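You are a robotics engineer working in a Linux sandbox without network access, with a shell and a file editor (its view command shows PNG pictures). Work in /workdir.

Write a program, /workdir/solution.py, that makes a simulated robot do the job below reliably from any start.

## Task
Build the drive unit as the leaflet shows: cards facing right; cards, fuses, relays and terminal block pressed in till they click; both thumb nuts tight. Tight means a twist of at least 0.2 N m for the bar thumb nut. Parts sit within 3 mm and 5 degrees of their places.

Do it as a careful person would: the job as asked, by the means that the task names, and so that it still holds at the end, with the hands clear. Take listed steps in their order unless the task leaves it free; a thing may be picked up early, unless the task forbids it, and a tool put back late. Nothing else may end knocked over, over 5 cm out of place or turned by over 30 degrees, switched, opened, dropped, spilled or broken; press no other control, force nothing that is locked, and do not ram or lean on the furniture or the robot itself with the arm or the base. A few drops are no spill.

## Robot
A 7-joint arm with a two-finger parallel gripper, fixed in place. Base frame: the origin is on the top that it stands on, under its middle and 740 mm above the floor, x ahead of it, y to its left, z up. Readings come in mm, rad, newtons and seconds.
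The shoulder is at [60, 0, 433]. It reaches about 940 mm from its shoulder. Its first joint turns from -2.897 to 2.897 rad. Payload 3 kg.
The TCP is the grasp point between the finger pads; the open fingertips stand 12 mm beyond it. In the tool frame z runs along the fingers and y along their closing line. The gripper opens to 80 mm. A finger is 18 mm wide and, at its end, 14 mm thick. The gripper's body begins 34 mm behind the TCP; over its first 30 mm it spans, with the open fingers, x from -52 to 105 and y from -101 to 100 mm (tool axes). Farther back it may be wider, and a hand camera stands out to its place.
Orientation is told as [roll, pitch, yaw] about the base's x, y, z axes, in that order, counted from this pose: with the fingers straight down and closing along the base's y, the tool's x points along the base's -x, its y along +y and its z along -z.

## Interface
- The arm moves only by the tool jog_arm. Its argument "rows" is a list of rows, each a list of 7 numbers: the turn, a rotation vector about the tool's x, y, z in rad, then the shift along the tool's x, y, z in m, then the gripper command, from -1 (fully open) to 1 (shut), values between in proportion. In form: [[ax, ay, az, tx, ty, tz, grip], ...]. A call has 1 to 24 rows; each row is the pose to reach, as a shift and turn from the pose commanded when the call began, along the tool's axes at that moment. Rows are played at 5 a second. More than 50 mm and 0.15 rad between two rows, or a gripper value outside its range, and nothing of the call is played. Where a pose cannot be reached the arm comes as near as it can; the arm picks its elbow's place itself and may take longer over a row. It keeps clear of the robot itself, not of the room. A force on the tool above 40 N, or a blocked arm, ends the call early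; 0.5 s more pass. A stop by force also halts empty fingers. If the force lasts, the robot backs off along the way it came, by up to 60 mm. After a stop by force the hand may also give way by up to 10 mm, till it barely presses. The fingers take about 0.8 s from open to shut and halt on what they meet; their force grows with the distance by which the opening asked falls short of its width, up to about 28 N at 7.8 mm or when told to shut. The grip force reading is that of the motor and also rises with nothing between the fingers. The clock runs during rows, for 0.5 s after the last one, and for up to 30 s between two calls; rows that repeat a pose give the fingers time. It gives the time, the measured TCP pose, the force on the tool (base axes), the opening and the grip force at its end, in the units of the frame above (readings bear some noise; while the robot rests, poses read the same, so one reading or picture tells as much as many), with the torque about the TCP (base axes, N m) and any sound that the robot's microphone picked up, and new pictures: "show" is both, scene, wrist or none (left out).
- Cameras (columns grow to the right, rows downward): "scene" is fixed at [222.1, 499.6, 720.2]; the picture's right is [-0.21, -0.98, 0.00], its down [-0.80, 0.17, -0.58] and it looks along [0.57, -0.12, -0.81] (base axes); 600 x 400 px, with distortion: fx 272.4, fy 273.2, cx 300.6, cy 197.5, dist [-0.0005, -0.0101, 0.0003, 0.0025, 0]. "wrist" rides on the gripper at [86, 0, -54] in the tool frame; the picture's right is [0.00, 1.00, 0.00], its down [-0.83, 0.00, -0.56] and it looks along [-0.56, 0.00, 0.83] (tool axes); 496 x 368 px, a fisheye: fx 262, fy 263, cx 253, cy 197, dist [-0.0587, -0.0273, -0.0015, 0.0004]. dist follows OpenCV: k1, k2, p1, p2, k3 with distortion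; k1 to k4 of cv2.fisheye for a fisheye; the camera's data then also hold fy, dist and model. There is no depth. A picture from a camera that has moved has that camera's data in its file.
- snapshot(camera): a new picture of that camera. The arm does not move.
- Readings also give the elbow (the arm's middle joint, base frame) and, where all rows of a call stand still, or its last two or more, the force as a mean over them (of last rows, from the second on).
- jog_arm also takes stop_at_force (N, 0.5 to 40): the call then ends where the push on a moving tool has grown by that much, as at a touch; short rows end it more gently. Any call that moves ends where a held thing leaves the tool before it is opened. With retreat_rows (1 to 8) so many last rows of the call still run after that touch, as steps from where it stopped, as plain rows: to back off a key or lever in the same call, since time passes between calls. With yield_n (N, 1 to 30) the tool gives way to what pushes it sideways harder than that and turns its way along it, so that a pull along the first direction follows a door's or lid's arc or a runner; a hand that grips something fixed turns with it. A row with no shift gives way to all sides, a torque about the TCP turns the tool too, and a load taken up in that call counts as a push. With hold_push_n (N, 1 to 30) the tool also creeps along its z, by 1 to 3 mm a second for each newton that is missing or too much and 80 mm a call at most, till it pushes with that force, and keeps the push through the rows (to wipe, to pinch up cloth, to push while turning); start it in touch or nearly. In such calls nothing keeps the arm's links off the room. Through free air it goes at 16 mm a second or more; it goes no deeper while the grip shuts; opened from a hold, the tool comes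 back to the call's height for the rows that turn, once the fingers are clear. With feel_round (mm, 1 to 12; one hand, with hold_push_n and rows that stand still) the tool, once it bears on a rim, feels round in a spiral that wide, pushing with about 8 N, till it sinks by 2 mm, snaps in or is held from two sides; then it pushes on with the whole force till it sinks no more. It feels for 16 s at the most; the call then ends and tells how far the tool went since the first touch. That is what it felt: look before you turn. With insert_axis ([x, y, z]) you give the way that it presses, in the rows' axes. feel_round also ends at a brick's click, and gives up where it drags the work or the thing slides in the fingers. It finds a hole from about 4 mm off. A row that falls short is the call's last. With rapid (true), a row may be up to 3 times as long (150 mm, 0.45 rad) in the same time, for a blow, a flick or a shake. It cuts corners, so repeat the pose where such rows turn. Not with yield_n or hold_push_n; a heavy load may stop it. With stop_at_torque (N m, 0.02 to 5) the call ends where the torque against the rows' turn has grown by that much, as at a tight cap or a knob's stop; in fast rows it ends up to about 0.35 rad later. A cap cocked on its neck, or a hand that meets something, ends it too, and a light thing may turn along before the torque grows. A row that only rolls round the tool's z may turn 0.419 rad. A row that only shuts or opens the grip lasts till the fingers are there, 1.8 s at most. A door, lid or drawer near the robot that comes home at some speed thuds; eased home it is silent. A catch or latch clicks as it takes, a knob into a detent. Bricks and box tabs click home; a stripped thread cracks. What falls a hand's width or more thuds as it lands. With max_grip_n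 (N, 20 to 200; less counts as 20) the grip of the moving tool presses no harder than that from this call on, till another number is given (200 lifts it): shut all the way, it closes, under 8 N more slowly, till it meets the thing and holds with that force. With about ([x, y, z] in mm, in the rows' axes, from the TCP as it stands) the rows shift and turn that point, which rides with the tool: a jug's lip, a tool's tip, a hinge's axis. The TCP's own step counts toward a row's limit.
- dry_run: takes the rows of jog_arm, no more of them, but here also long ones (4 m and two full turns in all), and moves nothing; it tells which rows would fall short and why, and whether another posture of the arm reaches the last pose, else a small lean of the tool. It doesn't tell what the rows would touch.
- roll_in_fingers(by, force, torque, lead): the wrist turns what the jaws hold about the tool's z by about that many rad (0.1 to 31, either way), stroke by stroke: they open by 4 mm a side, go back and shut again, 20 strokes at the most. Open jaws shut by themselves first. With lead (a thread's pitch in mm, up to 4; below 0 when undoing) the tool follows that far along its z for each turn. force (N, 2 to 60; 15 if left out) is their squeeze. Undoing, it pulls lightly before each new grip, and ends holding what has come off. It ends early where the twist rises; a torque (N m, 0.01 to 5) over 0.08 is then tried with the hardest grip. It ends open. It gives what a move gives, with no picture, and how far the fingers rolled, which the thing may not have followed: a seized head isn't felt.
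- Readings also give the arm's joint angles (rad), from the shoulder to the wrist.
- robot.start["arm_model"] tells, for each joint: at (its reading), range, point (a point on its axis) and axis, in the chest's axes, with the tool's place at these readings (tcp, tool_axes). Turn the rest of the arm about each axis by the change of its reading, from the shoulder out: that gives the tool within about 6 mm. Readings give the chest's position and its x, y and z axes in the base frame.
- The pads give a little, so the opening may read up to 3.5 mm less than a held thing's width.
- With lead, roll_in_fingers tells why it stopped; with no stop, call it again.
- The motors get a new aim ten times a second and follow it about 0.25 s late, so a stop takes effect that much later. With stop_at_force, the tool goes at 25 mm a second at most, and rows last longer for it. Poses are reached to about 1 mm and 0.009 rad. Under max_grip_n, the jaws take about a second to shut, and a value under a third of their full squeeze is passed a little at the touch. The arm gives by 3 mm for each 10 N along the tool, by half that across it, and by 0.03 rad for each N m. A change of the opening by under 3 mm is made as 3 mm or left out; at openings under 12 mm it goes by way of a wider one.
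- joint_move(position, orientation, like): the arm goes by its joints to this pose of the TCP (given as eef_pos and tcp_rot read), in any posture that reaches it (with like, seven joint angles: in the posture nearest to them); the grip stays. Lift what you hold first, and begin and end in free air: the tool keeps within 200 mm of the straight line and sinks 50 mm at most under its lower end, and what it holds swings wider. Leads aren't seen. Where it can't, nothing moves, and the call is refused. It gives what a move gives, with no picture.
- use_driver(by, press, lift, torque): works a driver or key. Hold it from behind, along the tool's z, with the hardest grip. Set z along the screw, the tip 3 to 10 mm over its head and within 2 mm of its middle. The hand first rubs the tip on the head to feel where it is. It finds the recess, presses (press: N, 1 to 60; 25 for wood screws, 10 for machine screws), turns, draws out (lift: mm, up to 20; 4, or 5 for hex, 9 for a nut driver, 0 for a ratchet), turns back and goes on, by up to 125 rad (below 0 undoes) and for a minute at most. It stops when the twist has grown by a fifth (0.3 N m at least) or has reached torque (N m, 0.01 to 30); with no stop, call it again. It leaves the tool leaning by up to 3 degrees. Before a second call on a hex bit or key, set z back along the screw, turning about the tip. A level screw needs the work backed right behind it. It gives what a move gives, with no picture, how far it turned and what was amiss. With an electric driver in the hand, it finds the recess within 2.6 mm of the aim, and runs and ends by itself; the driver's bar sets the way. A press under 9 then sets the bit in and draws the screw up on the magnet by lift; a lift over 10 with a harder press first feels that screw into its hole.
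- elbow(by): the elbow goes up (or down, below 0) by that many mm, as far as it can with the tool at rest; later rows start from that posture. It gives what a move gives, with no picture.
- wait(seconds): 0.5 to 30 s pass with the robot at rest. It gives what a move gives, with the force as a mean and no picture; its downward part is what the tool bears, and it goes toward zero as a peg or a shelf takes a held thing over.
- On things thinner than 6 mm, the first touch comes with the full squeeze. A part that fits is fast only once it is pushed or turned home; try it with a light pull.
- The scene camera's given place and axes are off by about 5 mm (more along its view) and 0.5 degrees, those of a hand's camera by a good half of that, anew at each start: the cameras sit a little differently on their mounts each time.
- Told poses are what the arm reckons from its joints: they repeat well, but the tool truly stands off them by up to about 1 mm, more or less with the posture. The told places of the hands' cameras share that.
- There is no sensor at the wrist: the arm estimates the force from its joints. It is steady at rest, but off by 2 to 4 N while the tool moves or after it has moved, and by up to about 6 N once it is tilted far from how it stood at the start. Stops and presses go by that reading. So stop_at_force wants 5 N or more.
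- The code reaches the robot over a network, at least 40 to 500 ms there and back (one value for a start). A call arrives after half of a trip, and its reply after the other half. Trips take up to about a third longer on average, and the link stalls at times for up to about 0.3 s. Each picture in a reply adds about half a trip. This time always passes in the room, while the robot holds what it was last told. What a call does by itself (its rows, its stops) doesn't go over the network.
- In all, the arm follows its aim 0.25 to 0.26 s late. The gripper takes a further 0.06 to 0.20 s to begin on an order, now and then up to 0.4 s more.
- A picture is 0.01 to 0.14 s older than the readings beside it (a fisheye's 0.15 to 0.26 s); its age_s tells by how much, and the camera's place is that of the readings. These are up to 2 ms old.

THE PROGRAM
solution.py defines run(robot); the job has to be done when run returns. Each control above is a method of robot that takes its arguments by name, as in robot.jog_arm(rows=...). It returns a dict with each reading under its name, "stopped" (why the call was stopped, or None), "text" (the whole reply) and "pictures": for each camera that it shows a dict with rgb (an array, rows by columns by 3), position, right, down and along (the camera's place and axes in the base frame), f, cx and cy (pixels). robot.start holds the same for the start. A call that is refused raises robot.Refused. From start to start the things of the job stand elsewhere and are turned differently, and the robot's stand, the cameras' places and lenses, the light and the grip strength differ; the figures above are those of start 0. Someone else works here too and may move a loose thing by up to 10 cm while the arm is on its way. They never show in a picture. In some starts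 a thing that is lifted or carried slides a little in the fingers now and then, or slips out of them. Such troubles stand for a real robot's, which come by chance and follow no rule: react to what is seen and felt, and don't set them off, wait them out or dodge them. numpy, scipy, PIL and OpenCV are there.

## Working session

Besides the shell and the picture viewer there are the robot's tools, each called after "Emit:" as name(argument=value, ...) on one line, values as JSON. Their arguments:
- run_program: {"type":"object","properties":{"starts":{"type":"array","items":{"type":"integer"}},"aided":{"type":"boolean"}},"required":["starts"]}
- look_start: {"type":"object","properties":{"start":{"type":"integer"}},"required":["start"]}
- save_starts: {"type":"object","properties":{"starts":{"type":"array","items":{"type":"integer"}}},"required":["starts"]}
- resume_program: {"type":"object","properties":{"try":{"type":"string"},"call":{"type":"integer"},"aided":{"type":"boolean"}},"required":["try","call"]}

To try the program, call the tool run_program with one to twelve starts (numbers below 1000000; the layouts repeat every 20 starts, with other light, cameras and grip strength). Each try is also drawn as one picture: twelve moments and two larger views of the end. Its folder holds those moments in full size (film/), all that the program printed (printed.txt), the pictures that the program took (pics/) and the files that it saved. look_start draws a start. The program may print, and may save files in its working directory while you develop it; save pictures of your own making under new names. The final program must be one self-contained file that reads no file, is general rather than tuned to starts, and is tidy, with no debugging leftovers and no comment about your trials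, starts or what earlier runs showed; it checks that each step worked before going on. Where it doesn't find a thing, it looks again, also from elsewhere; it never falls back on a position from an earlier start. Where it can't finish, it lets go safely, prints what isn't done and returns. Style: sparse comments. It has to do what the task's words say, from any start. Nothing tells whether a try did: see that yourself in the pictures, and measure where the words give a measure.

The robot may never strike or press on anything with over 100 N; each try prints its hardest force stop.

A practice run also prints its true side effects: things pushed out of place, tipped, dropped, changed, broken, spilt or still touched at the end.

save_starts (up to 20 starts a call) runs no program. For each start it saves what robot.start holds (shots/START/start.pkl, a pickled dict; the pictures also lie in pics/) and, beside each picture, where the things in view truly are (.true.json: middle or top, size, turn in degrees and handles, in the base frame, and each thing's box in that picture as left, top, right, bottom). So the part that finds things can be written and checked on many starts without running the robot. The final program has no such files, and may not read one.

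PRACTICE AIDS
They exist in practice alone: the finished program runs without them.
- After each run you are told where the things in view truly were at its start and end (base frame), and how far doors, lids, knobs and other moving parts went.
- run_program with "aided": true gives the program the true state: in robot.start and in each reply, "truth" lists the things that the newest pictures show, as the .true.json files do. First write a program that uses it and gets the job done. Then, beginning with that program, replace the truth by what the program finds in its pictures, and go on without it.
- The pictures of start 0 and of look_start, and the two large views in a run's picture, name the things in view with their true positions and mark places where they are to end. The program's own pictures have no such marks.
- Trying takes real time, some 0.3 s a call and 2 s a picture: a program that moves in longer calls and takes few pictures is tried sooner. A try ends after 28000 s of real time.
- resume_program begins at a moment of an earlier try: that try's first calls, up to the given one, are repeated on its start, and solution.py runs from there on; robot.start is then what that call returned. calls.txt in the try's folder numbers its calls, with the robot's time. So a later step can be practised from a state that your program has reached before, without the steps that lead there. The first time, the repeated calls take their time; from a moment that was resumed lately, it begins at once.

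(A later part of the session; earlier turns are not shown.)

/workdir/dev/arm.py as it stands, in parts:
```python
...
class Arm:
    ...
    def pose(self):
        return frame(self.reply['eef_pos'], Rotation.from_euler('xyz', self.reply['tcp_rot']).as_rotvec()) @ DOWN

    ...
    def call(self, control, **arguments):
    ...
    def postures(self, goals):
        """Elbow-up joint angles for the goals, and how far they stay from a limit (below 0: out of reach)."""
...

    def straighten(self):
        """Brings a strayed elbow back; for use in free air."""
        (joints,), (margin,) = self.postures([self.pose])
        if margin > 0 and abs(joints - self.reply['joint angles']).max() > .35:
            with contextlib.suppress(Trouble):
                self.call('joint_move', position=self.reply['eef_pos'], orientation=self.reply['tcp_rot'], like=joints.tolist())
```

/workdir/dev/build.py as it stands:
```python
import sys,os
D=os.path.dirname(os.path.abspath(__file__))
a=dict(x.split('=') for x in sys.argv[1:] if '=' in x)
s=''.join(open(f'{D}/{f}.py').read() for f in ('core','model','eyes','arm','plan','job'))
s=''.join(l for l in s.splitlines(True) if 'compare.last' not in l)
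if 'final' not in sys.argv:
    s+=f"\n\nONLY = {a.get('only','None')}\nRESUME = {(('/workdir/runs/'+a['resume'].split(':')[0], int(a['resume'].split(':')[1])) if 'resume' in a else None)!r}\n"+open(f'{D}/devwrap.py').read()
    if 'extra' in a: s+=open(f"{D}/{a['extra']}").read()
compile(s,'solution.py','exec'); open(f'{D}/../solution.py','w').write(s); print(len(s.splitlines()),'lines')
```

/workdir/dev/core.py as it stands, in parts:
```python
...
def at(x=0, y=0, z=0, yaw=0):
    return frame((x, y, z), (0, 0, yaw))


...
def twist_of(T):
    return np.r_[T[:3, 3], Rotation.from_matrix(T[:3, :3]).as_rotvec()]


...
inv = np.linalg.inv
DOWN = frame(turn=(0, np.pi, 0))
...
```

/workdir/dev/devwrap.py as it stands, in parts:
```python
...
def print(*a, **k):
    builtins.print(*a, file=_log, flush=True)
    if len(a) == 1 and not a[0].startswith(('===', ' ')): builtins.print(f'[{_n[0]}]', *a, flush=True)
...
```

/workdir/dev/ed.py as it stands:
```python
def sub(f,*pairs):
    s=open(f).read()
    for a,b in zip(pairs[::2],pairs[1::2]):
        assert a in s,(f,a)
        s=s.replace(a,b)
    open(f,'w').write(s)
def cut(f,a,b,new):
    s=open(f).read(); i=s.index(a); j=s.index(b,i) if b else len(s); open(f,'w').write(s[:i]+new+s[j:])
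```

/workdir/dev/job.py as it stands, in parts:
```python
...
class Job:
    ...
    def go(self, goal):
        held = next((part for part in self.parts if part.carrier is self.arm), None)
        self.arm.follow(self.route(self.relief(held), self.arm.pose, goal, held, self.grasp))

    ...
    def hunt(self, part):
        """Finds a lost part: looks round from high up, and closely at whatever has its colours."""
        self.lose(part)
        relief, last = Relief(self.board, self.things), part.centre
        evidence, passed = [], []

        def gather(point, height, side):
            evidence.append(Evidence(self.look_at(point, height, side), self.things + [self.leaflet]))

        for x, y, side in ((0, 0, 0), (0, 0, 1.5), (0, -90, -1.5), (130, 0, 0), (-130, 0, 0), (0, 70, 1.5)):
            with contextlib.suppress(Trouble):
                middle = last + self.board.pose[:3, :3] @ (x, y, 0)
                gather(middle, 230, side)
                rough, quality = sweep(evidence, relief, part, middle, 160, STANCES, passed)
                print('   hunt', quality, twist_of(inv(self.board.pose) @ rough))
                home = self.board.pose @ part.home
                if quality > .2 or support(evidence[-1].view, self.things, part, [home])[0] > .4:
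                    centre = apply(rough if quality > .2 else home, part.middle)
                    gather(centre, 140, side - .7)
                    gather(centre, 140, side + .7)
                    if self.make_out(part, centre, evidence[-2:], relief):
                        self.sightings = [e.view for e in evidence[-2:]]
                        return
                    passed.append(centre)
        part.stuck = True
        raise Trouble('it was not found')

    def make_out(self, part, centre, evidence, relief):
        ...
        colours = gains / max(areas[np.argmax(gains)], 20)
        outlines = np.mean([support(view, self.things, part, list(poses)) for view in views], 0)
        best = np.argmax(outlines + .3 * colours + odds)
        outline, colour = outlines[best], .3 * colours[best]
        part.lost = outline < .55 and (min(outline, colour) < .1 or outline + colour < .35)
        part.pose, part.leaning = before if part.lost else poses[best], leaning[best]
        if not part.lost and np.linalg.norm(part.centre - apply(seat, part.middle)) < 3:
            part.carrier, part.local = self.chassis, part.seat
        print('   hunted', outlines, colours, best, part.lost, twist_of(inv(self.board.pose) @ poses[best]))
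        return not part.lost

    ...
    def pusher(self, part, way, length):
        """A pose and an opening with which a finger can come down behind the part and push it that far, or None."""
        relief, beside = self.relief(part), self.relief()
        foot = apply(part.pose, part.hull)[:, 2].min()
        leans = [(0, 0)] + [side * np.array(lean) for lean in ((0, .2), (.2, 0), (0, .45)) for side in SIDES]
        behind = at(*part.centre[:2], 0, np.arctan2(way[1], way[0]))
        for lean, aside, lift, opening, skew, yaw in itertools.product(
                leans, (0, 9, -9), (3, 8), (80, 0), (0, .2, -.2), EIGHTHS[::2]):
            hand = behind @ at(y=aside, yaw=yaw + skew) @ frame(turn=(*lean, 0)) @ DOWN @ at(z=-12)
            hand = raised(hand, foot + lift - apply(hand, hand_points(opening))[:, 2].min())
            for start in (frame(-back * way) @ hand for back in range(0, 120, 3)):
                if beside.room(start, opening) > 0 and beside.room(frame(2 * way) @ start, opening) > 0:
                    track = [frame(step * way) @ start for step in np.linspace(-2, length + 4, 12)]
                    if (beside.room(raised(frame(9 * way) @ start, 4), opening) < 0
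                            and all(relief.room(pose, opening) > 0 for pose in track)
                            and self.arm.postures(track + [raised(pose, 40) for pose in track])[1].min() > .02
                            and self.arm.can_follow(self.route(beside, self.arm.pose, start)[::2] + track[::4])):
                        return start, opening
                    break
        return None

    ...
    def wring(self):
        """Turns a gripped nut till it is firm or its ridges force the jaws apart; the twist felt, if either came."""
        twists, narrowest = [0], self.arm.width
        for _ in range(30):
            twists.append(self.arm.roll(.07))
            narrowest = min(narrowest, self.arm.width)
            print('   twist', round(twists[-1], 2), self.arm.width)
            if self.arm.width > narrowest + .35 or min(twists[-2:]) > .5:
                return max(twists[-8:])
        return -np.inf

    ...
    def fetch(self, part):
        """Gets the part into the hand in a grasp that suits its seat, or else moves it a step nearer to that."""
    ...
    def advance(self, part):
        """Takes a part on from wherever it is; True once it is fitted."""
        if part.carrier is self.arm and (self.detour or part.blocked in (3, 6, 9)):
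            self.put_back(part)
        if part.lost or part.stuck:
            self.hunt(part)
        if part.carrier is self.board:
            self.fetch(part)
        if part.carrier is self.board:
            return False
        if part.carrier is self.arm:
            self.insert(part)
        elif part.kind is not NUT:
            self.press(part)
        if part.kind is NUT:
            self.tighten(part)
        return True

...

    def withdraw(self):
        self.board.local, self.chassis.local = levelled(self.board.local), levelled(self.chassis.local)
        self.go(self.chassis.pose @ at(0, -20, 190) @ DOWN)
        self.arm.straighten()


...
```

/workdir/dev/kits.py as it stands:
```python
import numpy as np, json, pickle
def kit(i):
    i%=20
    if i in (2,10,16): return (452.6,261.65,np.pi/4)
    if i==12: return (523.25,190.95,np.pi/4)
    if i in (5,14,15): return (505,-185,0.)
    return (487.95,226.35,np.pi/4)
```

```bash
cd /workdir/dev; python3 - <<'E'
from ed import *
sub('arm.py','''    def straighten(self):
        """Brings a strayed elbow back; for use in free air."""
        (joints,), (margin,) = self.postures([self.pose])
        if margin > 0 and abs(joints - self.reply['joint angles']).max() > .35:
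            with contextlib.suppress(Trouble):
                self.call('joint_move', position=self.reply['eef_pos'], orientation=self.reply['tcp_rot'], like=joints.tolist())
''','''    def astray(self):
        """How far the joints are from their usual posture for this pose."""
        (joints,), (margin,) = self.postures([self.pose])
        return abs(joints - self.reply['joint angles']).max() * (margin > 0)

    def straighten(self):
        """Brings a strayed elbow back; for use in free air."""
        if self.astray() > .35:
            with contextlib.suppress(Trouble):
                self.call('joint_move', position=self.reply['eef_pos'], orientation=self.reply['tcp_rot'],
                          like=self.postures([self.pose])[0][0].tolist())
''')
sub('job.py','(0, 9, -9), (3, 8), (80, 0)','(0, 9, -9), (8, 4), (80, 0)',
'''            self.hunt(part)
        if part.carrier is self.board:
            self.fetch(part)
''','''            self.hunt(part)
        if self.arm.astray() > .9:
            self.withdraw(260)
        if part.carrier is self.board:
            self.fetch(part)
''','def withdraw(self):','def withdraw(self, height=190):','self.go(self.chassis.pose @ at(0, -20, 190) @ DOWN)','self.go(self.chassis.pose @ at(0, -20, height) @ DOWN)',
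"                print('   hunt', quality, twist_of(inv(self.board.pose) @ rough))\n","                DEBUG('   hunt', quality, twist_of(inv(self.board.pose) @ rough))\n",
"        print('   hunted'","        DEBUG('   hunted'","            print('   twist'","            DEBUG('   twist'")
sub('build.py',"if 'final' not in sys.argv:","if 'final' in sys.argv: s=''.join(l for l in s.splitlines(True) if not l.lstrip().startswith('DEBUG('))\nelse: s=s.replace('DEBUG(','print(')\nif 'final' not in sys.argv:")
E
grep -n "core','model\|exec(" *.py | head -5; cat core.py
```

```text
b4.py:3:exec(open('b4a.py').read())
build.py:4:s=''.join(open(f'{D}/{f}.py').read() for f in ('core','model','eyes','arm','plan','job'))
lib.py:4:for f in ('core','model','eyes','arm','plan','job'):
lib.py:5:    if os.path.exists(f'{D}/{f}.py'): exec(compile(open(f'{D}/{f}.py').read(),f'{f}.py','exec'))
q16.py:5:print(sys.argv[1]); sys.argv[1]='(0,1)'; exec(open('q15.py').read())
import contextlib
import functools
import itertools
from dataclasses import dataclass

import cv2
import numpy as np
from scipy import ndimage, sparse
from scipy.linalg import block_diag
from scipy.sparse.linalg import splu
from scipy.spatial.transform import Rotation


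# ---------------------------------------------------------------- geometry (mm, rad)

def frame(p=(0, 0, 0), turn=(0, 0, 0)):
    T = np.eye(4)
    T[:3, :3] = Rotation.from_rotvec(turn).as_matrix()
    T[:3, 3] = p
    return T


def at(x=0, y=0, z=0, yaw=0):
    return frame((x, y, z), (0, 0, yaw))


def moved(twist):
    return frame(twist[:3], twist[3:])


def twist_of(T):
    return np.r_[T[:3, 3], Rotation.from_matrix(T[:3, :3]).as_rotvec()]


def apply(T, P):
    return np.asarray(P) @ T[:3, :3].T + T[:3, 3]


def adjoint(T):
    """Carries a twist in the frame T over to the frame that T is given in."""
    R = T[:3, :3]
    return np.block([[R, np.cross(np.eye(3), T[:3, 3]) @ R], [0 * R, R]])


def raised(T, dz):
    return at(z=dz) @ T


def nearness(A, B):
    """3 for poses that are turned alike, -1 for those half a turn apart."""
    return np.trace(A[:3, :3].T @ B[:3, :3])


def levelled(T):
    return at(*T[:2, 3], 0, np.arctan2(T[1, 0], T[0, 0]))


inv = np.linalg.inv
DOWN = frame(turn=(0, np.pi, 0))


class Solid:
    """A box, or a cylinder along `axis`, with holes through it."""

    def __init__(self, x, y, z, paint=None, holes=(), axis=None):
        self.lo, self.hi = np.array([x, y, z], np.float32).T
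        self.axis, self.holes, self.paint = axis, holes, paint
        ticks = [np.linspace(a, b, 2 + int((b - a) / 25)) for a, b in zip(self.lo, self.hi)]
        self.hull = np.stack(np.meshgrid(*ticks), -1).reshape(-1, 3)

    def contains(self, points):
        unit = (2 * points - self.lo - self.hi) / (self.hi - self.lo)
        inside = abs(unit).max(1) < 1
        return inside if self.axis is None else inside & (np.linalg.norm(np.delete(unit, self.axis, 1), axis=1) < 1)

    def crossing(self, eye, ray):
        """Distances at which rays enter and leave, and the faces there."""
        spans = []
        for k in range(3) if self.axis is None else [self.axis]:
            a, b = (self.lo[k] - eye[k]) / ray[k], (self.hi[k] - eye[k]) / ray[k]
            spans.append((np.minimum(a, b), np.maximum(a, b)))
        if self.axis is not None:
            i, j = (k for k in range(3) if k != self.axis)
            off, radius = eye - (self.lo + self.hi) / 2, (self.hi[i] - self.lo[i]) / 2
            a, b = ray[i] ** 2 + ray[j] ** 2, off[i] * ray[i] + off[j] * ray[j]
            root = b * b - a * (off[i] ** 2 + off[j] ** 2 - radius ** 2)
            root = np.sign(root) * np.sqrt(abs(root))
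            spans.append(((-b - root) / a, (root - b) / a))
        enter = functools.reduce(np.maximum, (s[0] for s in spans))
        leave = functools.reduce(np.minimum, (s[1] for s in spans))
        face_in = sum((s[0] == enter) * np.int16(k) for k, s in enumerate(spans) if k)
        face_out = sum((s[1] == leave) * np.int16(k) for k, s in enumerate(spans) if k)
        return enter, leave, face_in, face_out

    def hit(self, eye, ray):
        enter, leave, face, _ = self.crossing(eye, ray)
        for hole in self.holes:
            start, end, _, wall = hole.crossing(eye, ray)
            inside = (start <= enter + .01) & (enter < end)
            enter, face = np.where(inside, end + .01, enter), np.where(inside, wall + 3, face)
        return np.where((enter < leave) & (enter > 0), enter, np.inf), face


def span(middle, size):
    return middle - size / 2, middle + size / 2


def block(x, y, sx, sy, z, paint=None, holes=()):
    return Solid(span(x, sx), span(y, sy), z, paint, holes)


def disc(x, y, diameter, z, paint=None, holes=()):
    return Solid(span(x, diameter), span(y, diameter), z, paint, holes, axis=2)


def pocket(x, y, sx, sy, wall, z, paint):
    return block(x, y, sx + 2 * wall, sy + 2 * wall, z, paint, [block(x, y, sx, sy, z)])


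# ---------------------------------------------------------------- cameras

class Lens:
    def __init__(self, picture):
        self.f = np.array([picture['f'], picture.get('fy', picture['f'])])
        self.c = np.array([picture['cx'], picture['cy']])
        self.k = np.r_[picture.get('dist', ()), np.zeros(5)]
        self.fisheye = picture.get('model') == 'fisheye'
        self.shape = picture['rgb'].shape[:2]

    def bend(self, angle):
        s, k = angle * angle, self.k
        return 1 + s * (k[0] + s * (k[1] + s * (k[2] + s * k[3])))

    def project(self, P):
        xy, z, k = P[..., :2], P[..., 2:], self.k
        r = np.linalg.norm(xy, axis=-1, keepdims=True) + 1e-9
        if self.fisheye:
            angle = np.arctan2(r, z)
            flat = xy / r * angle * self.bend(np.minimum(angle, 1.3))
        else:
            xy = xy / np.maximum(z, r / 2.5)
            s = (xy * xy).sum(-1, keepdims=True)
            flat = xy * (1 + s * (k[0] + s * (k[1] + s * k[4])) + 2 * xy @ k[[3, 2], None]) + s * k[[3, 2]]
        return flat * self.f + self.c

    def rays(self, uv):
        flat = (uv - self.c) / self.f
        r = np.linalg.norm(flat, axis=-1, keepdims=True) + 1e-9
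        angle = r
        for _ in range(12):
            angle = r / self.bend(np.minimum(angle, 1.3))
        return np.concatenate([flat / r * np.sin(angle), np.cos(angle)], -1)

    @functools.lru_cache(None)
    def grid(self, scale):
        """Four rays for each pixel of the picture shrunk by `scale`, on a turned grid."""
        v, u = np.mgrid[:self.shape[0] // scale * 2, :self.shape[1] // scale * 2]
        uv = np.stack([u + v % 2 / 2 - .25, v - u % 2 / 2 + .25], -1)
        rays = self.rays((uv + .5) * scale / 2 - .5)
        return np.ascontiguousarray(np.moveaxis(rays, -1, 0), np.float32)


def render(lens, bodies, scale, window):
    """Range and face number along each ray; bodies are (solids, pose in the camera's frame)."""
    rays = lens.grid(scale)[:, window[1] * 2:window[3] * 2, window[0] * 2:window[2] * 2]
    depth = np.full(rays.shape[1:], 1e4, np.float32)
    label = np.zeros(rays.shape[1:], np.int32)
    number = 0
    for solids, pose in bodies:
        eye, back = inv(pose)[:3, 3].astype(np.float32), pose[:3, :3].T.astype(np.float32)
        for solid in solids:
            number += 1
            uv = (lens.project(apply(pose, solid.hull)) / scale - window[:2]) * 2
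            u0, v0 = np.maximum(uv.min(0) - 6, 0).astype(int)
            u1, v1 = np.minimum(uv.max(0) + 8, depth.shape[::-1]).astype(int)
            if u1 <= u0 or v1 <= v0:
                continue
            part = np.s_[v0:v1, u0:u1]
            with np.errstate(all='ignore'):
                far, face = solid.hit(eye, np.tensordot(back, rays[:, v0:v1, u0:u1], 1))
            nearer = far < depth[part]
            np.copyto(depth[part], far, where=nearer)
            np.copyto(label[part], face + 8 * number, where=nearer)
    return depth, label, rays


class Match:
    """A window of a picture, explained by the faces of bodies.

    Each face takes whatever smooth colour fits best, so only the outlines count.
    """

    def __init__(self, lens, rgb, bodies, scale, window):
        self.lens, self.scale = lens, scale
        height, width = (n // scale for n in lens.shape)
        left, top = np.clip(window[:2] // scale, 0, (width - 4, height - 4)).astype(int)
        right, bottom = np.clip(window[2:] // scale, (left + 4, top + 4), (width, height)).astype(int)
        image = cv2.GaussianBlur(rgb.astype(np.float32), (0, 0), .55 * scale)
        image = cv2.resize(image[:height * scale, :width * scale], (width, height), interpolation=cv2.INTER_AREA)
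        self.image = image[top:bottom, left:right]
        self.depth, self.label, self.rays = render(lens, bodies, scale, np.array([left, top, right, bottom]))
        paints = [None] + [solid.paint for solids, _ in bodies for solid in solids]
        masked = np.array([paint == 'mask' for paint in paints])[self.label // 8] | (self.rays[2] < np.cos(1.02))
        self.masked = cv2.dilate(np.uint8(masked), np.ones((9, 9), np.uint8)) > 0

    def edges(self):
        """Rows of column, row, direction, the faces on both sides, the solid in front, and the point on it."""
        depth, label, found = self.depth, self.label, []
        for axis in (0, 1):
            v, u = np.nonzero(np.diff(label, axis=1 - axis))
            first, second = (v, u), (v + axis, u + 1 - axis)
            gap = depth[first] - depth[second]
            front = np.where(abs(gap) < 1.5 * self.scale, label[first] > label[second], gap < 0)
            v, u = np.where(front, first, second)
            found.append(np.c_[(first[1] + second[1]) / 4 - .25, (first[0] + second[0]) / 4 - .25,
                               np.full(len(v), axis), label[first], label[second], label[v, u] // 8 - 1,
                               (self.rays[:, v, u] * depth[v, u]).T][~self.masked[v, u]])
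        return np.vstack(found)

    def basis(self, face, u, v):
        """Keys and weights of a face's colour: a constant plus a coarse bilinear field."""
        u, v = np.maximum(u, 0) / 14, np.maximum(v, 0) / 14
        keys, weights = [face * 4096 + 4095], [np.ones(len(face))]
        for i, j in ((0, 0), (0, 1), (1, 0), (1, 1)):
            keys.append(face * 4096 + (u.astype(int) + i) * 64 + v.astype(int) + j)
            weights.append(abs(1 - i - u % 1) * abs(1 - j - v % 1))
        return np.array(keys), np.array(weights)

    def design(self, v, u):
        """The keys of the face colours that show in these pixels, and their shares in each pixel."""
        taps = np.arange(-4, 6)
        bell = np.exp(-(taps - .5) ** 2 / 8)
        bell = np.outer(bell, bell).ravel() / bell.sum() ** 2
        label = np.pad(self.label, 5, 'edge')
        seen = label.ravel()[((2 * v + 5) * label.shape[1] + 2 * u + 5)[:, None] + (taps[:, None] * label.shape[1] + taps).ravel()]
        cover = sparse.csr_matrix((np.tile(bell, len(v)), seen.ravel(), np.arange(len(v) + 1) * len(bell)))
        cover = (cover @ sparse.identity(cover.shape[1], format='csr')).tocoo()
        keys, weights = self.basis(cover.col.astype(int), u[cover.row], v[cover.row])
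        keys, column = np.unique(keys, return_inverse=True)
        return keys, sparse.csr_matrix(((weights * cover.data).ravel(), (np.tile(cover.row, 5), column.ravel())))

    @staticmethod
    def painter(keys, A, trust):
        """The least-squares map from pixel values to face colours."""
        At = A.T.multiply(trust).tocsr()
        ridge = sparse.diags(np.where(keys % 4096 == 4095, .01, .3))
        solver = splu((At @ A + ridge).tocsc(), 'MMD_AT_PLUS_A', 0, options={'SymmetricMode': True})
        return lambda values: solver.solve(At @ values)

    def misfit(self, v, u):
        """What stays unexplained in these pixels, on a scale that lifts the shadows."""
        keys, A = self.design(v, u)
        colours = np.sqrt(self.image[v, u].astype(float) + 10)
        colours -= colours.mean(0)
        return ((colours - A @ self.painter(keys, A, np.ones(len(v)))(colours)) ** 2).mean(1)

    def equations(self, motion):
        """Normal equations of a step that betters the match.

        motion(points, solid numbers) tells how points move with each unknown.
        """
        edges = self.edges()
        flow = motion(edges[:, 6:], edges[:, 5].astype(int))
        live = flow.any((1, 2))
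        edges, flow = edges[live], flow[live]
        if len(edges) < 12:
            return np.zeros((flow.shape[2],) * 2), np.zeros(flow.shape[2])
        points, along = edges[:, 6:], edges[:, 2].astype(int)
        slope = np.stack([self.lens.project(points + e * .01) - self.lens.project(points) for e in np.eye(3)], 2)
        flow = np.einsum('ni,nik->nk', slope[np.arange(len(edges)), along] / .01 / self.scale, flow)

        shape = self.image.shape[:2]
        eu, ev = np.rint(edges[:, :2]).astype(int).T
        near = np.zeros(shape, np.uint8)
        near[ev, eu] = 1
        near = cv2.dilate(near, cv2.getStructuringElement(cv2.MORPH_ELLIPSE, (7, 7))) & ~self.masked[::2, ::2]
        v, u = np.nonzero(near)
        keys, A = self.design(v, u)
        colours = self.image[v, u].astype(float)
        colours -= colours.mean(0)
        trust = np.ones(len(v))
        for _ in range(2):
            painter = self.painter(keys, A, trust)
            paint = painter(colours)
            misfit = colours - A @ paint
            local = np.zeros(shape, np.float32)
            local[v, u] = (misfit ** 2).mean(1)
            local = cv2.blur(local, (5, 5))[v, u] / cv2.blur(np.float32(near), (5, 5))[v, u]
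            usual = np.median(local) + 4
            used, trust = trust, 2 * usual / (usual + local)

        def colour_of(side):
            wanted, weights = self.basis(side.astype(int), edges[:, 0], edges[:, 1])
            found = np.minimum(np.searchsorted(keys, wanted), len(keys) - 1)
            return np.einsum('kn,knc->nc', weights * (keys[found] == wanted), paint[found])

        contrast = np.clip(colour_of(edges[:, 3]) - colour_of(edges[:, 4]), -255, 255)
        row = np.full(shape, -1)
        row[v, u] = np.arange(len(v))
        du, dv = (a.ravel() for a in np.mgrid[-2:3, -2:3])
        pu, pv = eu[:, None] + du, ev[:, None] + dv
        rows = np.pad(row, 3, constant_values=-1)[pv + 3, pu + 3]
        weight = np.exp(-((pu - edges[:, :1]) ** 2 + (pv - edges[:, 1:2]) ** 2) / 2) / (4 * np.pi) * (rows >= 0)
        spread = sparse.csc_matrix((weight.ravel(), np.maximum(rows, 0).ravel(), np.arange(len(edges) + 1) * 25),
                                   (len(v), len(edges)))
        H, g = 0, 0
        for channel in range(3):
            J = spread @ (flow * contrast[:, channel, None])
            J -= A @ painter(J)
            H = H + J.T @ (J * used[:, None])
            g = g + J.T @ (misfit[:, channel] * used)
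        return H / usual / 60, g / usual / 60


def rigid(pose, points):
    """How points (camera frame) of a body move with the twist of the body in its own frame."""
    R = pose[:3, :3]
    arm = points - pose[:3, 3]
    return np.concatenate([np.broadcast_to(R, (len(points), 3, 3)),
                           np.stack([np.cross(R[:, k], arm) for k in range(3)], 2)], 2)
```

```bash
cd /workdir/dev; cat model.py eyes.py
```

```text
# ---------------------------------------------------------------- the kit

FLOOR = 8.0
DECK = 18.6
SLOTS = [-105 + 27 * k for k in range(6)]
STUDS = [(-133, 18), (58, 18)]
HOLDERS = [(-315, 58), (-263, 58), (-315, -57), (-211, 58), (-263, -57), (-211, -57)]
SIDES = (-1, 1)
STANCES = [frame(turn=np.radians(turn)) for turn in ((0, 0, 0), (90, 0, 0), (-90, 0, 0), (0, 90, 0), (0, -90, 0), (180, 0, 0))]


def board_solids():
    solids = [block(0, -12, 699, 299, (0, FLOOR), 'board')]
    solids += [block(x, -124, 8.8, 28.8, (FLOOR, 16), 'grey') for x in (-60, 60)]
    for x in (200, 265):
        solids += [block(x, -107, 43.6, 8, (FLOOR, 15.8), 'grey')]
        solids += [block(x + 16 * i, -107 + 6.35 * j, 4.9, 3.5, (FLOOR, 20.6), 'grey') for i in SIDES for j in SIDES]
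    return solids + [block(x + 3.35 * i, y, 4.1, 52, (FLOOR, 21.7), 'grey') for x, y in HOLDERS for i in SIDES]


def chassis_solids():
    solids = [block(0, 0, 295.7, 155.5, (11.6, 15.6), 'steel'), block(0, 0, 287.8, 149.8, (15.6, DECK), 'deck')]
    solids += [block(-37.5, 18 + 39 * j, 159, 3.3, (DECK, 63.8), 'steel') for j in SIDES]
    ends = [-115.7] + [x + 1.25 * i for x in SLOTS for i in SIDES] + [40.7]
    solids += [Solid(ends[k:k + 2], span(18 + 32.7 * j, 5.7), (DECK, 61.6), 'beige')
               for k in range(0, 14, 2) for j in SIDES]
    solids += [block(x + 2.9 * i, 18, 3.1, 52, (DECK, 25.8), 'black') for x in SLOTS for i in SIDES]
    for x, y in STUDS:
        solids += [disc(x, y, 12.1, (DECK, 92), 'steel'), disc(x, y, 5.4, (92, 110.5), 'steel')]
    solids += [pocket(x, -56, 23, 29.4, 2.7, (DECK, 25.4), 'black') for x in (12, 56)]
    solids += [pocket(110, -56, 38, 15.9, 2.7, (DECK, 27.6), 'green'),
               pocket(130, 30, 17.7, 52.7, 2.5, (DECK, 34.6), 'steel'),
               disc(92, 40, 39.3, (DECK, 32.2), 'beige', [disc(92, 40, 31.2, (DECK, 32.2))])]
    for x in (-105, -45):
        solids += [block(x, -56, 40.2, 8, (DECK, 23.4), 'black')]
        solids += [block(x + 21.35 * i, -56, 2.5, 8, (DECK, 28.6), 'black') for i in SIDES]
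        solids += [block(x + 15 * i, -56 + 6.95 * j, 5.9, 2.9, (DECK, 28.9), 'brass') for i in SIDES for j in SIDES]
    return solids


def card_solids(face, handle, middle):
    chips = [Solid((1, 2.8), span(25 * j, 5.8), (19, 36), 'black') for j in SIDES]
    return [block(0, 0, 2, 70, (0, 58), face), block(0, 0, 2.2, 44, (.2, 6), 'brass'), *middle, *chips,
            block(0, 0, 11.6, 39.8, (58, 71.7), handle)]


@dataclass(eq=False)
class Kind:
    """A sort of part, standing on its origin.

    It is held at height `grip`, the fingertips `bite` beyond that, across one of `jaws` (yaw in degrees, width).
    `entry` is how far it travels from meeting its socket to being home; a catch on the way yields below `catch` N.
    """
    name: str
    solids: list
    grip: float
    bite: float
    jaws: list
    entry: float
    catch: float = 0
    rest: str = 'floor'
    rolls: tuple = (0,)
    round_about: int = None

    @property
    def stances(self):
        """The ways in which it can be laid on the bare board without falling over."""
        return STANCES[3:5] if self.rest == 'holder' else STANCES[:5]


ALL_ROUND = range(0, 180, 30)
FUSE = Kind('fuse', [Solid((-9.7, 9.7), (-4.9, 4.9), (.1, 9.9), 'beige', axis=0)]
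            + [Solid(span(14.3 * i, 9.2), (-4.9, 4.9), (.1, 9.9), 'steel', axis=0) for i in SIDES],
            5, 3, [(0, 10), (90, 38)], 5, 15, 'cradle', (0, -8, 8, -14, 14), 0)
RELAY = Kind('relay', [block(0, 0, 21.7, 27.8, (0, 5.3), 'black'), block(0, 0, 21.3, 27.2, (5.3, 36), 'orange')],
             26, 8, [(90, 22), (0, 28)], 7, 20)
TERMINAL = Kind('terminal block', [block(0, 0, 35.7, 13.7, (0, 24), 'green')]
                + [disc(x, 0, 4.8, (24, 24.2), 'steel') for x in (-12, -4, 4, 12)],
                19, 7, [(0, 14), (90, 36)], 9, 12)
CAPACITOR = Kind('capacitor', [disc(0, 0, 29.7, (0, 46.8), 'blue'), disc(0, 0, 23.2, (46.8, 48.3), 'steel')],
                 37, 8, [(yaw, 30) for yaw in ALL_ROUND], 14, round_about=2)
FAN = Kind('fan', [block(0, 0, 14.7, 49.7, (0, 49.6), 'black', [Solid((-7.4, 7.4), (-23.2, 23.2), (1.6, 48), axis=0)]),
                   Solid((-7, 7), (-9.8, 9.8), (15, 34.6), 'black', axis=0),
                   Solid((-.5, .5), (-23.2, 23.2), (1.6, 48), 'mask', axis=0)],
           39, 8, [(0, 50), (90, 15)], 16)
HEAT_SINK = [Solid((1, 4.4), (-18.8, 18.8), (17.5, 45.7), 'steel'),
             *[Solid((4.4, 12.1), span(5.16 * k - 18.05, 1.5), (17.5, 45.7), 'steel') for k in range(8)]]
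PROCESSOR = Kind('processor card', card_solids('blue', 'red', [Solid((1, 4), (-13.8, 13.8), (18, 45.6), 'black')]),
                 69.5, 6.5, [(0, 40)], 43.5, 20, 'holder')
AXIS = Kind('axis card', card_solids('card', 'black', HEAT_SINK), 69.5, 6.5, [(0, 40)], 43.5, 20, 'holder')
BAR = Kind('clamp bar', [block(0, 0, 212.7, 21.7, (0, 7.7), 'yellow', [disc(95.5 * i, 0, 7.3, (0, 7.7)) for i in SIDES])],
           4, 2.5, [(0, 22)], 19, 0, 'blocks', (0, -2, 2))
NUT = Kind('thumb nut', [disc(0, 0, 15.6, (0, 5.7), 'brass'), disc(0, 0, 25.6, (5.7, 15.8), 'brass', [disc(0, 0, 6.4, (5.7, 15.8))])],
           11, 7, [(yaw, 26) for yaw in ALL_ROUND], 11, round_about=2)

# The leaflet's order: what, where the kit board holds it, and where it goes on the chassis.
LEAFLET = [(FUSE, at(200, -107, 16), at(-105, -56, 23.6)),
           (FUSE, at(265, -107, 16), at(-45, -56, 23.6)),
           (RELAY, at(195, -47, FLOOR), at(12, -56, DECK)),
           (RELAY, at(255, -47, FLOOR), at(56, -56, DECK)),
           (TERMINAL, at(215, 18, FLOOR), at(110, -56, DECK)),
           (CAPACITOR, at(205, 88, FLOOR), at(92, 40, DECK)),
           (FAN, at(280, 88, FLOOR), at(130, 30, DECK)),
           *[(AXIS if k else PROCESSOR, frame((*HOLDERS[k], FLOOR), (0, .04, 0)), at(SLOTS[k], 18, DECK))
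             for k in range(6)],
           (BAR, at(0, -124, 16), at(-37.5, 18, 92)),
           (NUT, at(315, -47, FLOOR), at(*STUDS[0], 100)),
           (NUT, at(315, 18, FLOOR), at(*STUDS[1], 100))]


# The leaflet leans back on its stand somewhere behind the board.
BEHIND_BOARD = [Solid((-260, 260), (156 + z / 2, 420), (0, z + 10), 'mask') for z in range(0, 270, 10)]


# How far (mm, rad) a resting part may be from where it is thought to be.
ON_BOARD = (4, 4, .1, .002, .002, .12)
IN_HOLDER = (2, 4, .1, .02, .02, .04)
LEANING = (4, 4, 2, .1, .1, .12)


class Thing:
    """Solids that move as one; `local` is their pose on whatever carries them."""

    def __init__(self, name, solids, carrier, local):
        self.name, self.solids, self.carrier, self.local = name, solids, carrier, local
        self.hull = np.vstack([solid.hull for solid in solids])

    @property
    def pose(self):
        return self.carrier.pose @ self.local if self.carrier else self.local

    @pose.setter
    def pose(self, pose):
        self.local = inv(self.carrier.pose) @ pose if self.carrier else pose

    def hand_to(self, carrier):
        self.carrier, self.local = carrier, inv(carrier.pose) @ self.pose

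    def lineage(self):
        return [self] + (self.carrier.lineage() if isinstance(self.carrier, Thing) else [])

    def distance(self, pose):
        """How far any of its points is from where it would be at that pose."""
        return np.linalg.norm(apply(self.pose, self.hull) - apply(pose, self.hull), axis=1).max()


class Part(Thing):
    def __init__(self, kind, board, home, seat):
        super().__init__(kind.name, kind.solids, board, home)
        self.kind, self.home, self.seat = kind, home, seat
        self.lost = self.stuck = self.leaning = False
        self.blocked = 0
        self.middle = (self.hull.min(0) + self.hull.max(0)) / 2

    @property
    def centre(self):
        return apply(self.pose, self.middle)

    @property
    def spread(self):
        return LEANING if self.leaning else IN_HOLDER if self.kind.rest == 'holder' else ON_BOARD

    def twins(self, spins):
        """Poses that look the same as the present one; a round part is spun by these angles (degrees)."""
        axis = self.kind.round_about
        turns = [(0, 0, 0)] if axis is None else np.outer(np.radians(spins), np.eye(3)[axis])
        flips = (0,) if self.kind.rest == 'holder' else (0, np.pi)
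        return [self.pose @ frame(self.middle, turn) @ frame(-self.middle) @ at(yaw=flip) for flip in flips for turn in turns]


# ---------------------------------------------------------------- seeing

def hand_mask(opening):
    half = opening / 2
    return ([Solid((-11, 11), sorted((j * (half - 1), j * (half + 19))), (-12, 14), 'mask') for j in SIDES]
            + [Solid((-13, 13), sorted((j * (half + 1), j * (half + 29))), (-40, -4), 'mask') for j in SIDES]
            + [Solid((-30, 24), (-104, 104), (-60, -33), 'mask')])


class View:
    """A picture, the true pose of its camera, and the hand as it stands in it."""

    def __init__(self, picture, lens, mount=np.eye(4), hand=None):
        self.rgb, self.lens, self.hand = picture['rgb'], lens, hand
        self.camera = frame(picture['position'])
        self.camera[:3, :3] = Rotation.from_matrix(np.c_[picture['right'], picture['down'], picture['along']]).as_matrix()
        self.camera = self.camera @ mount

    def bodies(self, things):
        return [(thing.solids, inv(self.camera) @ thing.pose) for thing in things + [self.hand] if thing]

    def match(self, things, scale, window):
        return Match(self.lens, self.rgb, self.bodies(things), scale, window)

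    def window(self, things, border):
        points = np.vstack([apply(inv(self.camera) @ thing.pose, thing.hull) for thing in things])
        uv = self.lens.project(points)
        return np.r_[uv.min(0) - border, uv.max(0) + border]


class Doubt:
    """A thing is expected at its present pose, within `spread` (mm, rad) along `axes`; level ones by default."""

    def __init__(self, thing, spread, axes=None):
        self.thing, self.expected = thing, thing.local
        A = adjoint(inv(frame(thing.pose[:3, 3]) if axes is None else axes) @ thing.pose)
        self.information = A.T @ np.diag(np.array(spread, float) ** -2) @ A
        if isinstance(thing, Part) and thing.kind.round_about is not None:
            self.information[3 + thing.kind.round_about, 3 + thing.kind.round_about] += 1e7

    @property
    def shift(self):
        return twist_of(inv(self.expected) @ self.thing.local)


def fit(views, things, doubts, scales):
    """Moves the doubted things, coarse to fine, till they match the pictures; returns the information gained."""
    free = [doubt.thing for doubt in doubts]
    prior = block_diag(*(doubt.information for doubt in doubts))
    movers = [next((t for t in thing.lineage() if t in free), None) for thing in things + [views[0].hand] for _ in thing.solids]
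    movers = np.array([[mover is thing for mover in movers] for thing in free])

    def equations(view, scale):
        def motion(points, numbers):
            return np.concatenate([rigid(inv(view.camera) @ thing.pose, points) * moves[numbers, None, None]
                                   for thing, moves in zip(free, movers)], 2)

        return view.match(things, scale, view.window(free, 10 * scale)).equations(motion)

    for scale in scales:
        for _ in range(7):
            H, g = map(sum, zip(*(equations(view, scale) for view in views)))
            step = np.linalg.solve(H + prior, g - prior @ np.concatenate([doubt.shift for doubt in doubts]))
            before = [thing.pose for thing in free]
            for thing, pose, twist in zip(free, before, step.reshape(-1, 6)):
                thing.pose = pose @ moved(twist)
            if max(thing.distance(pose) for thing, pose in zip(free, before)) < .12 * scale ** 1.5:
                break
    return H


def support(view, others, thing, poses=None):
    """For each pose: the share of what the other things leave unexplained that the thing explains."""
    trials = [Thing(thing.name, thing.solids, None, pose) for pose in poses or [thing.pose]]
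    window = view.window(trials, 12)
    scale = 1 if np.prod(window[2:] - window[:2]) < 70 ** 2 else 2
    matches = [view.match(others + extra, scale, window) for extra in [[]] + [[trial] for trial in trials]]
    shown = np.uint8(sum(match.depth < matches[0].depth for match in matches) > 0)[::2, ::2]
    region = cv2.dilate(shown, np.ones((7, 7), np.uint8)) & (sum(match.masked for match in matches) == 0)[::2, ::2]
    if region.sum() < 100:
        return np.zeros(len(trials))
    without, *left = (np.sqrt(match.misfit(*np.nonzero(region)) + .005).mean() for match in matches)
    return 1 - np.array(left) / without


# Colours in good light, in a picture whose kit board is on the whole USUAL_BOARD.
USUAL_BOARD = (85, 100, 106)
PAINTS = {'board': (96, 113, 121), 'wood': (156, 125, 87), 'steel': (135, 142, 140), 'grey': (62, 70, 75),
          'black': (13, 14, 15), 'beige': (200, 194, 170), 'brass': (155, 120, 30), 'yellow': (248, 192, 22),
          'orange': (173, 84, 21), 'deck': (18, 47, 27), 'green': (24, 105, 47), 'card': (22, 74, 36),
          'blue': (14, 29, 68), 'red': (160, 30, 24), 'mask': (0, 0, 0)}
PAINT_NUMBER = {name: k for k, name in enumerate(PAINTS)}
TONES = (88, 96, 18)


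def tone(rgb):
    """Numbers colours by their tint and brightness."""
    red, green, blue = np.moveaxis(np.log(np.maximum(rgb, 0) + 12), -1, 0)
    steps = 25 * (red - green) + 40, 25 * (blue - green) + 65, (red + green + blue) / .6 - 12
    return np.ravel_multi_index(np.array(steps, int), TONES, 'clip')


def palette(cast, exposure, white):
    """How often each paint shows as each tone, in shade and glare, with colour cast and exposure that uncertain."""
    random = np.random.default_rng(0)
    normal, lit = random.normal(size=(40000, 9)), random.random((40000, 1))
    table = []
    for name, rgb in PAINTS.items():
        shade, gloss = (.3, -8) if name in ('board', 'wood') else (1.4, -6)
        light = np.exp(exposure * normal[:, :1]) * lit ** shade * ((np.array(rgb) / 255) ** 2.2 + np.exp(gloss + 2 * normal[:, 1:2]))
        seen = 255 * light ** (1 / 2.2)
        seen += .1 * normal[:, 2:3] * (seen - seen.mean(1, keepdims=True))
        seen = np.minimum(seen * (1 + cast * normal[:, 3:6]), white) + 1.5 * normal[:, 6:]
        counts = np.bincount(tone(seen), minlength=np.prod(TONES)).reshape(TONES)
        table.append(ndimage.gaussian_filter(counts / len(seen), (.7, .7, 1)).ravel())
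    return np.float32(table)


def surface(thing, count=240):
    """Points, normals and paints spread over what shows of a thing; paints that cover little get more than their share."""
    random = np.random.default_rng(0)
    rows = []
    for solid in thing.solids:
        size = solid.hi - solid.lo
        faces = size.prod() / size
        axis = random.choice(3, 200, p=faces / faces.sum())
        normal = np.eye(3)[axis] * random.choice(SIDES, (200, 1))
        unit = np.where(normal != 0, normal, random.uniform(-1, 1, (200, 3)))
        if solid.axis is not None:
            across = np.arange(3) != solid.axis
            unit[:, across] *= (abs(unit[:, across]).max(1) / np.linalg.norm(unit[:, across], axis=1))[:, None]
            normal = np.where((axis == solid.axis)[:, None], normal, unit * across)
        rows.append(np.c_[solid.lo + size * (unit + 1) / 2, normal, np.full((200, 2), (PAINT_NUMBER[solid.paint], faces.sum()))])
    rows = np.vstack(rows)
    for solid, reach in itertools.product(thing.solids, (.5, 5)):
        rows = rows[~solid.contains(rows[:, :3] + reach * rows[:, 3:6])]
    paint = rows[:, 6].astype(int)
    share = rows[:, 7] / np.bincount(paint, rows[:, 7])[paint] ** .7
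    chosen = random.choice(len(rows), count, p=share / share.sum())
    return rows[chosen, :3], rows[chosen, 3:6], paint[chosen]


def top_view(things, count=240):
    """The same for the kit, set at the origin, and the table round it, seen from above."""
    points = np.random.default_rng(0).uniform((-400, -212, 0), (400, 188, 0), (count, 3))
    paints = np.full(count, PAINT_NUMBER['wood'])
    for thing in things:
        for solid in thing.solids:
            top, probes = apply(thing.pose, solid.hull)[:, 2].max(), apply(inv(thing.pose), points)
            probes[:, 2] = solid.hull[:, 2].mean()
            covered = solid.contains(probes) & (points[:, 2] < top)
            points[covered, 2], paints[covered] = top, PAINT_NUMBER[solid.paint]
    return points, np.tile((0, 0, 1), (count, 1)), paints


def painted(lens, bodies):
    """Range, paint and ray for each pixel of a picture of half the size; beyond the bodies is wood."""
    depth, label, rays = render(lens, bodies, 4, np.array([0, 0, lens.shape[1] // 4, lens.shape[0] // 4]))
    paints = [PAINT_NUMBER['wood']] + [PAINT_NUMBER[solid.paint] for solids, _ in bodies for solid in solids]
    return depth, np.array(paints)[label // 8], rays


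class Evidence:
    """For each paint and pixel: how much better that paint explains it than the known things do."""

    def __init__(self, view, known):
        self.view = view
        depth, expected, rays = painted(view.lens, view.bodies(known))
        self.depth = np.where((expected == PAINT_NUMBER['mask']) | (rays[2] < np.cos(1.02)), 0, depth)

        image = cv2.resize(view.rgb, depth.shape[::-1], interpolation=cv2.INTER_AREA).astype(np.float32)
        board = (expected == PAINT_NUMBER['board']) & (self.depth > 0)
        measured = board.sum() > 1000
        if measured:
            scale = USUAL_BOARD / np.median(image[board], 0)
            match = palette(.025, .3, 255 * scale)[:, tone(image * scale)]
        else:
            match = palette(.07, .8, 255)[:, tone(image)]
        rival = np.where(cv2.erode(np.uint8(board), np.ones((3, 3))), 3e-5, 2e-4)
        rival = np.maximum(rival, match[PAINT_NUMBER['steel']] * (expected == PAINT_NUMBER['wood']) * measured)
        for number in np.unique(expected):
            rival = np.maximum(rival, match[number] * cv2.dilate(np.uint8(expected == number), np.ones((3, 3))))
        self.gain = np.float32(np.clip(np.log((match + 2e-5) / rival), -2, 2))

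    def likeness(self, thing):
        """How well the thing's colours show where it is thought to be (up to 2)."""
        gains = self.covered(thing)
        return gains.sum() / max(len(gains), 20)

    def covered(self, thing):
        """The gains of the pixels that the thing would fill."""
        depth, paint, _ = painted(self.view.lens, self.view.bodies([thing])[:1])
        shown = (depth < np.minimum(self.depth + 4, 5e3)) & (paint != PAINT_NUMBER['mask'])
        return self.gain[(paint[shown], *np.nonzero(shown))]

    def weigh(self, poses, points, normals, paints):
        """For each pose: the gain summed over its visible surface, and the amount of that surface."""
        poses = (inv(self.view.camera) @ poses).astype(np.float32)
        turn = poses[:, :3, :3].transpose(0, 2, 1)
        seen = points.astype(np.float32) @ turn + poses[:, None, :3, 3]
        far = np.linalg.norm(seen, axis=2)
        u, v = np.moveaxis(self.view.lens.project(seen) / 2 + .25, 2, 0).astype(int)
        inside = (u >= 0) & (v >= 0) & (u < self.depth.shape[1]) & (v < self.depth.shape[0])
        u, v = u * inside, v * inside
        facing = np.maximum(-(seen * (normals.astype(np.float32) @ turn)).sum(2) / far, 0)
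        facing *= inside & (far < self.depth[v, u] + 4)
        return (facing * self.gain[paints, v, u]).sum(1), facing.sum(1)


class Pattern:
    """Judges poses by how the picture's tints correlate with the paints, whatever the cast and the exposure."""

    def __init__(self, view):
        self.view = view
        self.tints = cv2.GaussianBlur(self.tint(view.rgb), (0, 0), 2)

    @staticmethod
    def tint(rgb):
        logs = np.log(np.float32(rgb) + 12)
        return logs - .9 * logs.mean(-1, keepdims=True)

    def weigh(self, poses, points, normals, paints):
        poses = (inv(self.view.camera) @ poses).astype(np.float32)
        seen = points.astype(np.float32) @ poses[:, :3, :3].transpose(0, 2, 1) + poses[:, None, :3, 3]
        u, v = np.moveaxis(self.view.lens.project(seen), 2, 0).astype(int)
        inside = (u >= 0) & (v >= 0) & (u < self.tints.shape[1]) & (v < self.tints.shape[0])
        inside &= seen[..., 2] > .5 * np.linalg.norm(seen, axis=2)
        shown = inside.sum(1)
        a, b = (x - (x * inside[..., None]).sum(1, keepdims=True) / np.maximum(shown, 1)[:, None, None]
                for x in (self.tints[v * inside, u * inside], self.tint(list(PAINTS.values()))[paints]))
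        ab, aa, bb = (np.einsum('npc,npc,np->n', x, y, inside) for x, y in ((a, b), (a, a), (b, b)))
        return ab * np.sqrt(shown / (aa + 1) / (bb + 1)), shown


def search(evidence, cloud, poses, jitter, settle=lambda poses: poses):
    """The pose that the evidence favours, bred from many rough ones, and how well it fits (up to 2)."""
    random = np.random.default_rng(len(poses))
    for generation in range(12):
        poses = settle(poses)
        sample = [a[:80] for a in cloud] if generation < 2 else cloud
        gain, shown = sum(np.array(e.weigh(poses, *sample)) for e in evidence)
        order = np.argsort(-gain)
        best, quality = poses[order[0]], gain[order[0]] / max(shown[order[0]], 5)
        kept = poses[order[:max(30, 400 >> generation)]]
        poses = np.repeat(kept, 1600 // len(kept) if generation < 3 else 20, 0)
        twist = random.normal(size=(len(poses), 6)) * jitter * .8 ** generation * random.random((len(poses), 1))
        poses[:, :3, :3] = Rotation.from_rotvec(twist[:, 3:]).as_matrix() @ poses[:, :3, :3]
        poses[:, :3, 3] += twist[:, :3]
        poses = np.concatenate([kept, poses])
    return best, quality


def scatter(middle, radius, count, stances=(np.eye(4),)):
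    """Poses strewn round a point, turned any way about the vertical."""
    random = np.random.default_rng(count)
    poses = np.tile(np.eye(4), (count, 1, 1))
    yaw = Rotation.from_rotvec(np.outer(random.uniform(-np.pi, np.pi, count), (0, 0, 1))).as_matrix()
    poses[:, :3, :3] = yaw @ np.array(stances)[random.integers(len(stances), size=count), :3, :3]
    poses[:, :3, 3] = middle + random.uniform(-radius, radius, (count, 3)) * (1, 1, 0)
    return poses


def sweep(evidence, relief, part, centre, radius, stances, passed=()):
    """The likeliest resting pose of a part near a point, but not at the points already passed over."""
    def settle(poses):
        for point in passed:
            poses = poses[np.linalg.norm((poses @ np.r_[part.middle, 1])[:, :2] - point[:2], axis=1) > 25]
        return relief.settle(poses, part.hull)

    poses = scatter(centre, radius, 3000 + int(1.3 * radius ** 2), stances)
    poses[:, :3, 3] -= poses[:, :3, :3] @ part.middle
    poses[:, 2, 3] = np.resize((-200, -200, 300), len(poses))
    return search(evidence, surface(part), poses, (6, 6, 0, 0, 0, .4), settle)
```

```bash
cd /workdir/dev; sed -i 's/^for f in (.core/DEBUG=print\n&/' lib.py; head -8 lib.py; python3 build.py final; cd ..; awk 'length>125{print NR": "length}' solution.py | wc -l; awk 'length>125{print NR": "$0}' solution.py | cut -c1-170; python3 - <<'E'
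import ast,re,collections
s=open('/workdir/solution.py').read(); t=ast.parse(s)
words=collections.Counter(re.findall(r'\w+',s))
for n in ast.walk(t):
    if isinstance(n,(ast.FunctionDef,ast.ClassDef)) and words[n.name]<2: print('unused',n.name)
    if isinstance(n,ast.Name) and isinstance(n.ctx,ast.Store) and words[n.id]<2: print('unused',n.id)
    if isinstance(n,ast.Attribute) and isinstance(n.ctx,ast.Store) and words[n.attr]<2: print('unused',n.attr)
E
```

```text
import os,pickle,time
D=os.path.dirname(os.path.abspath(__file__))
from scipy.linalg import block_diag
DEBUG=print
for f in ('core','model','eyes','arm','plan','job'):
    if os.path.exists(f'{D}/{f}.py'): exec(compile(open(f'{D}/{f}.py').read(),f'{f}.py','exec'))
from vis import load,save,gam
from kits import kit
1726 lines
12
235:         seen = label.ravel()[((2 * v + 5) * label.shape[1] + 2 * u + 5)[:, None] + (taps[:, None] * label.shape[1] + taps).ravel()]
331: STANCES = [frame(turn=np.radians(turn)) for turn in ((0, 0, 0), (90, 0, 0), (-90, 0, 0), (0, 90, 0), (0, -90, 0), (180, 0, 0))]
415: NUT = Kind('thumb nut', [disc(0, 0, 15.6, (0, 5.7), 'brass'), disc(0, 0, 25.6, (5.7, 15.8), 'brass', [disc(0, 0, 6.4, (5.7, 15.8))])],
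490:         return [self.pose @ frame(self.middle, turn) @ frame(-self.middle) @ at(yaw=flip) for flip in flips for turn in turns]
542:     movers = [next((t for t in thing.lineage() if t in free), None) for thing in things + [views[0].hand] for _ in thing.solids]
602:         light = np.exp(exposure * normal[:, :1]) * lit ** shade * ((np.array(rgb) / 255) ** 2.2 + np.exp(gloss + 2 * normal[:, 1:2]))
625:         rows.append(np.c_[solid.lo + size * (unit + 1) / 2, normal, np.full((200, 2), (PAINT_NUMBER[solid.paint], faces.sum()))])
975:         return next(gap for gap, heights in zip(self.GAPS[::-1], self.widened[::-1]) if (tips | (z > heights[cells] + gap)).all())
1268:                 trials.append((part.pose, part.leaning, gains.sum(), len(gains), .02 * nearness(part.pose, before) - .03 * part.leaning))
1510:         goal = poses[np.argmax([min(relief.room(pose, 0), 4) + 10 * min(margin, .2) for pose, margin in zip(poses, margins)])]
1555:             fit([self.look()], self.things, [Doubt(self.chassis, SHIFTED), Doubt(nut, (.5, .5, 3, .005, .005, .01))], (4, 2, 1))
1633:                 if any(any(self.carries(part, relief, place, goal, self.usable(relief, place, choices, 10))) for goal, choices in goals):
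```

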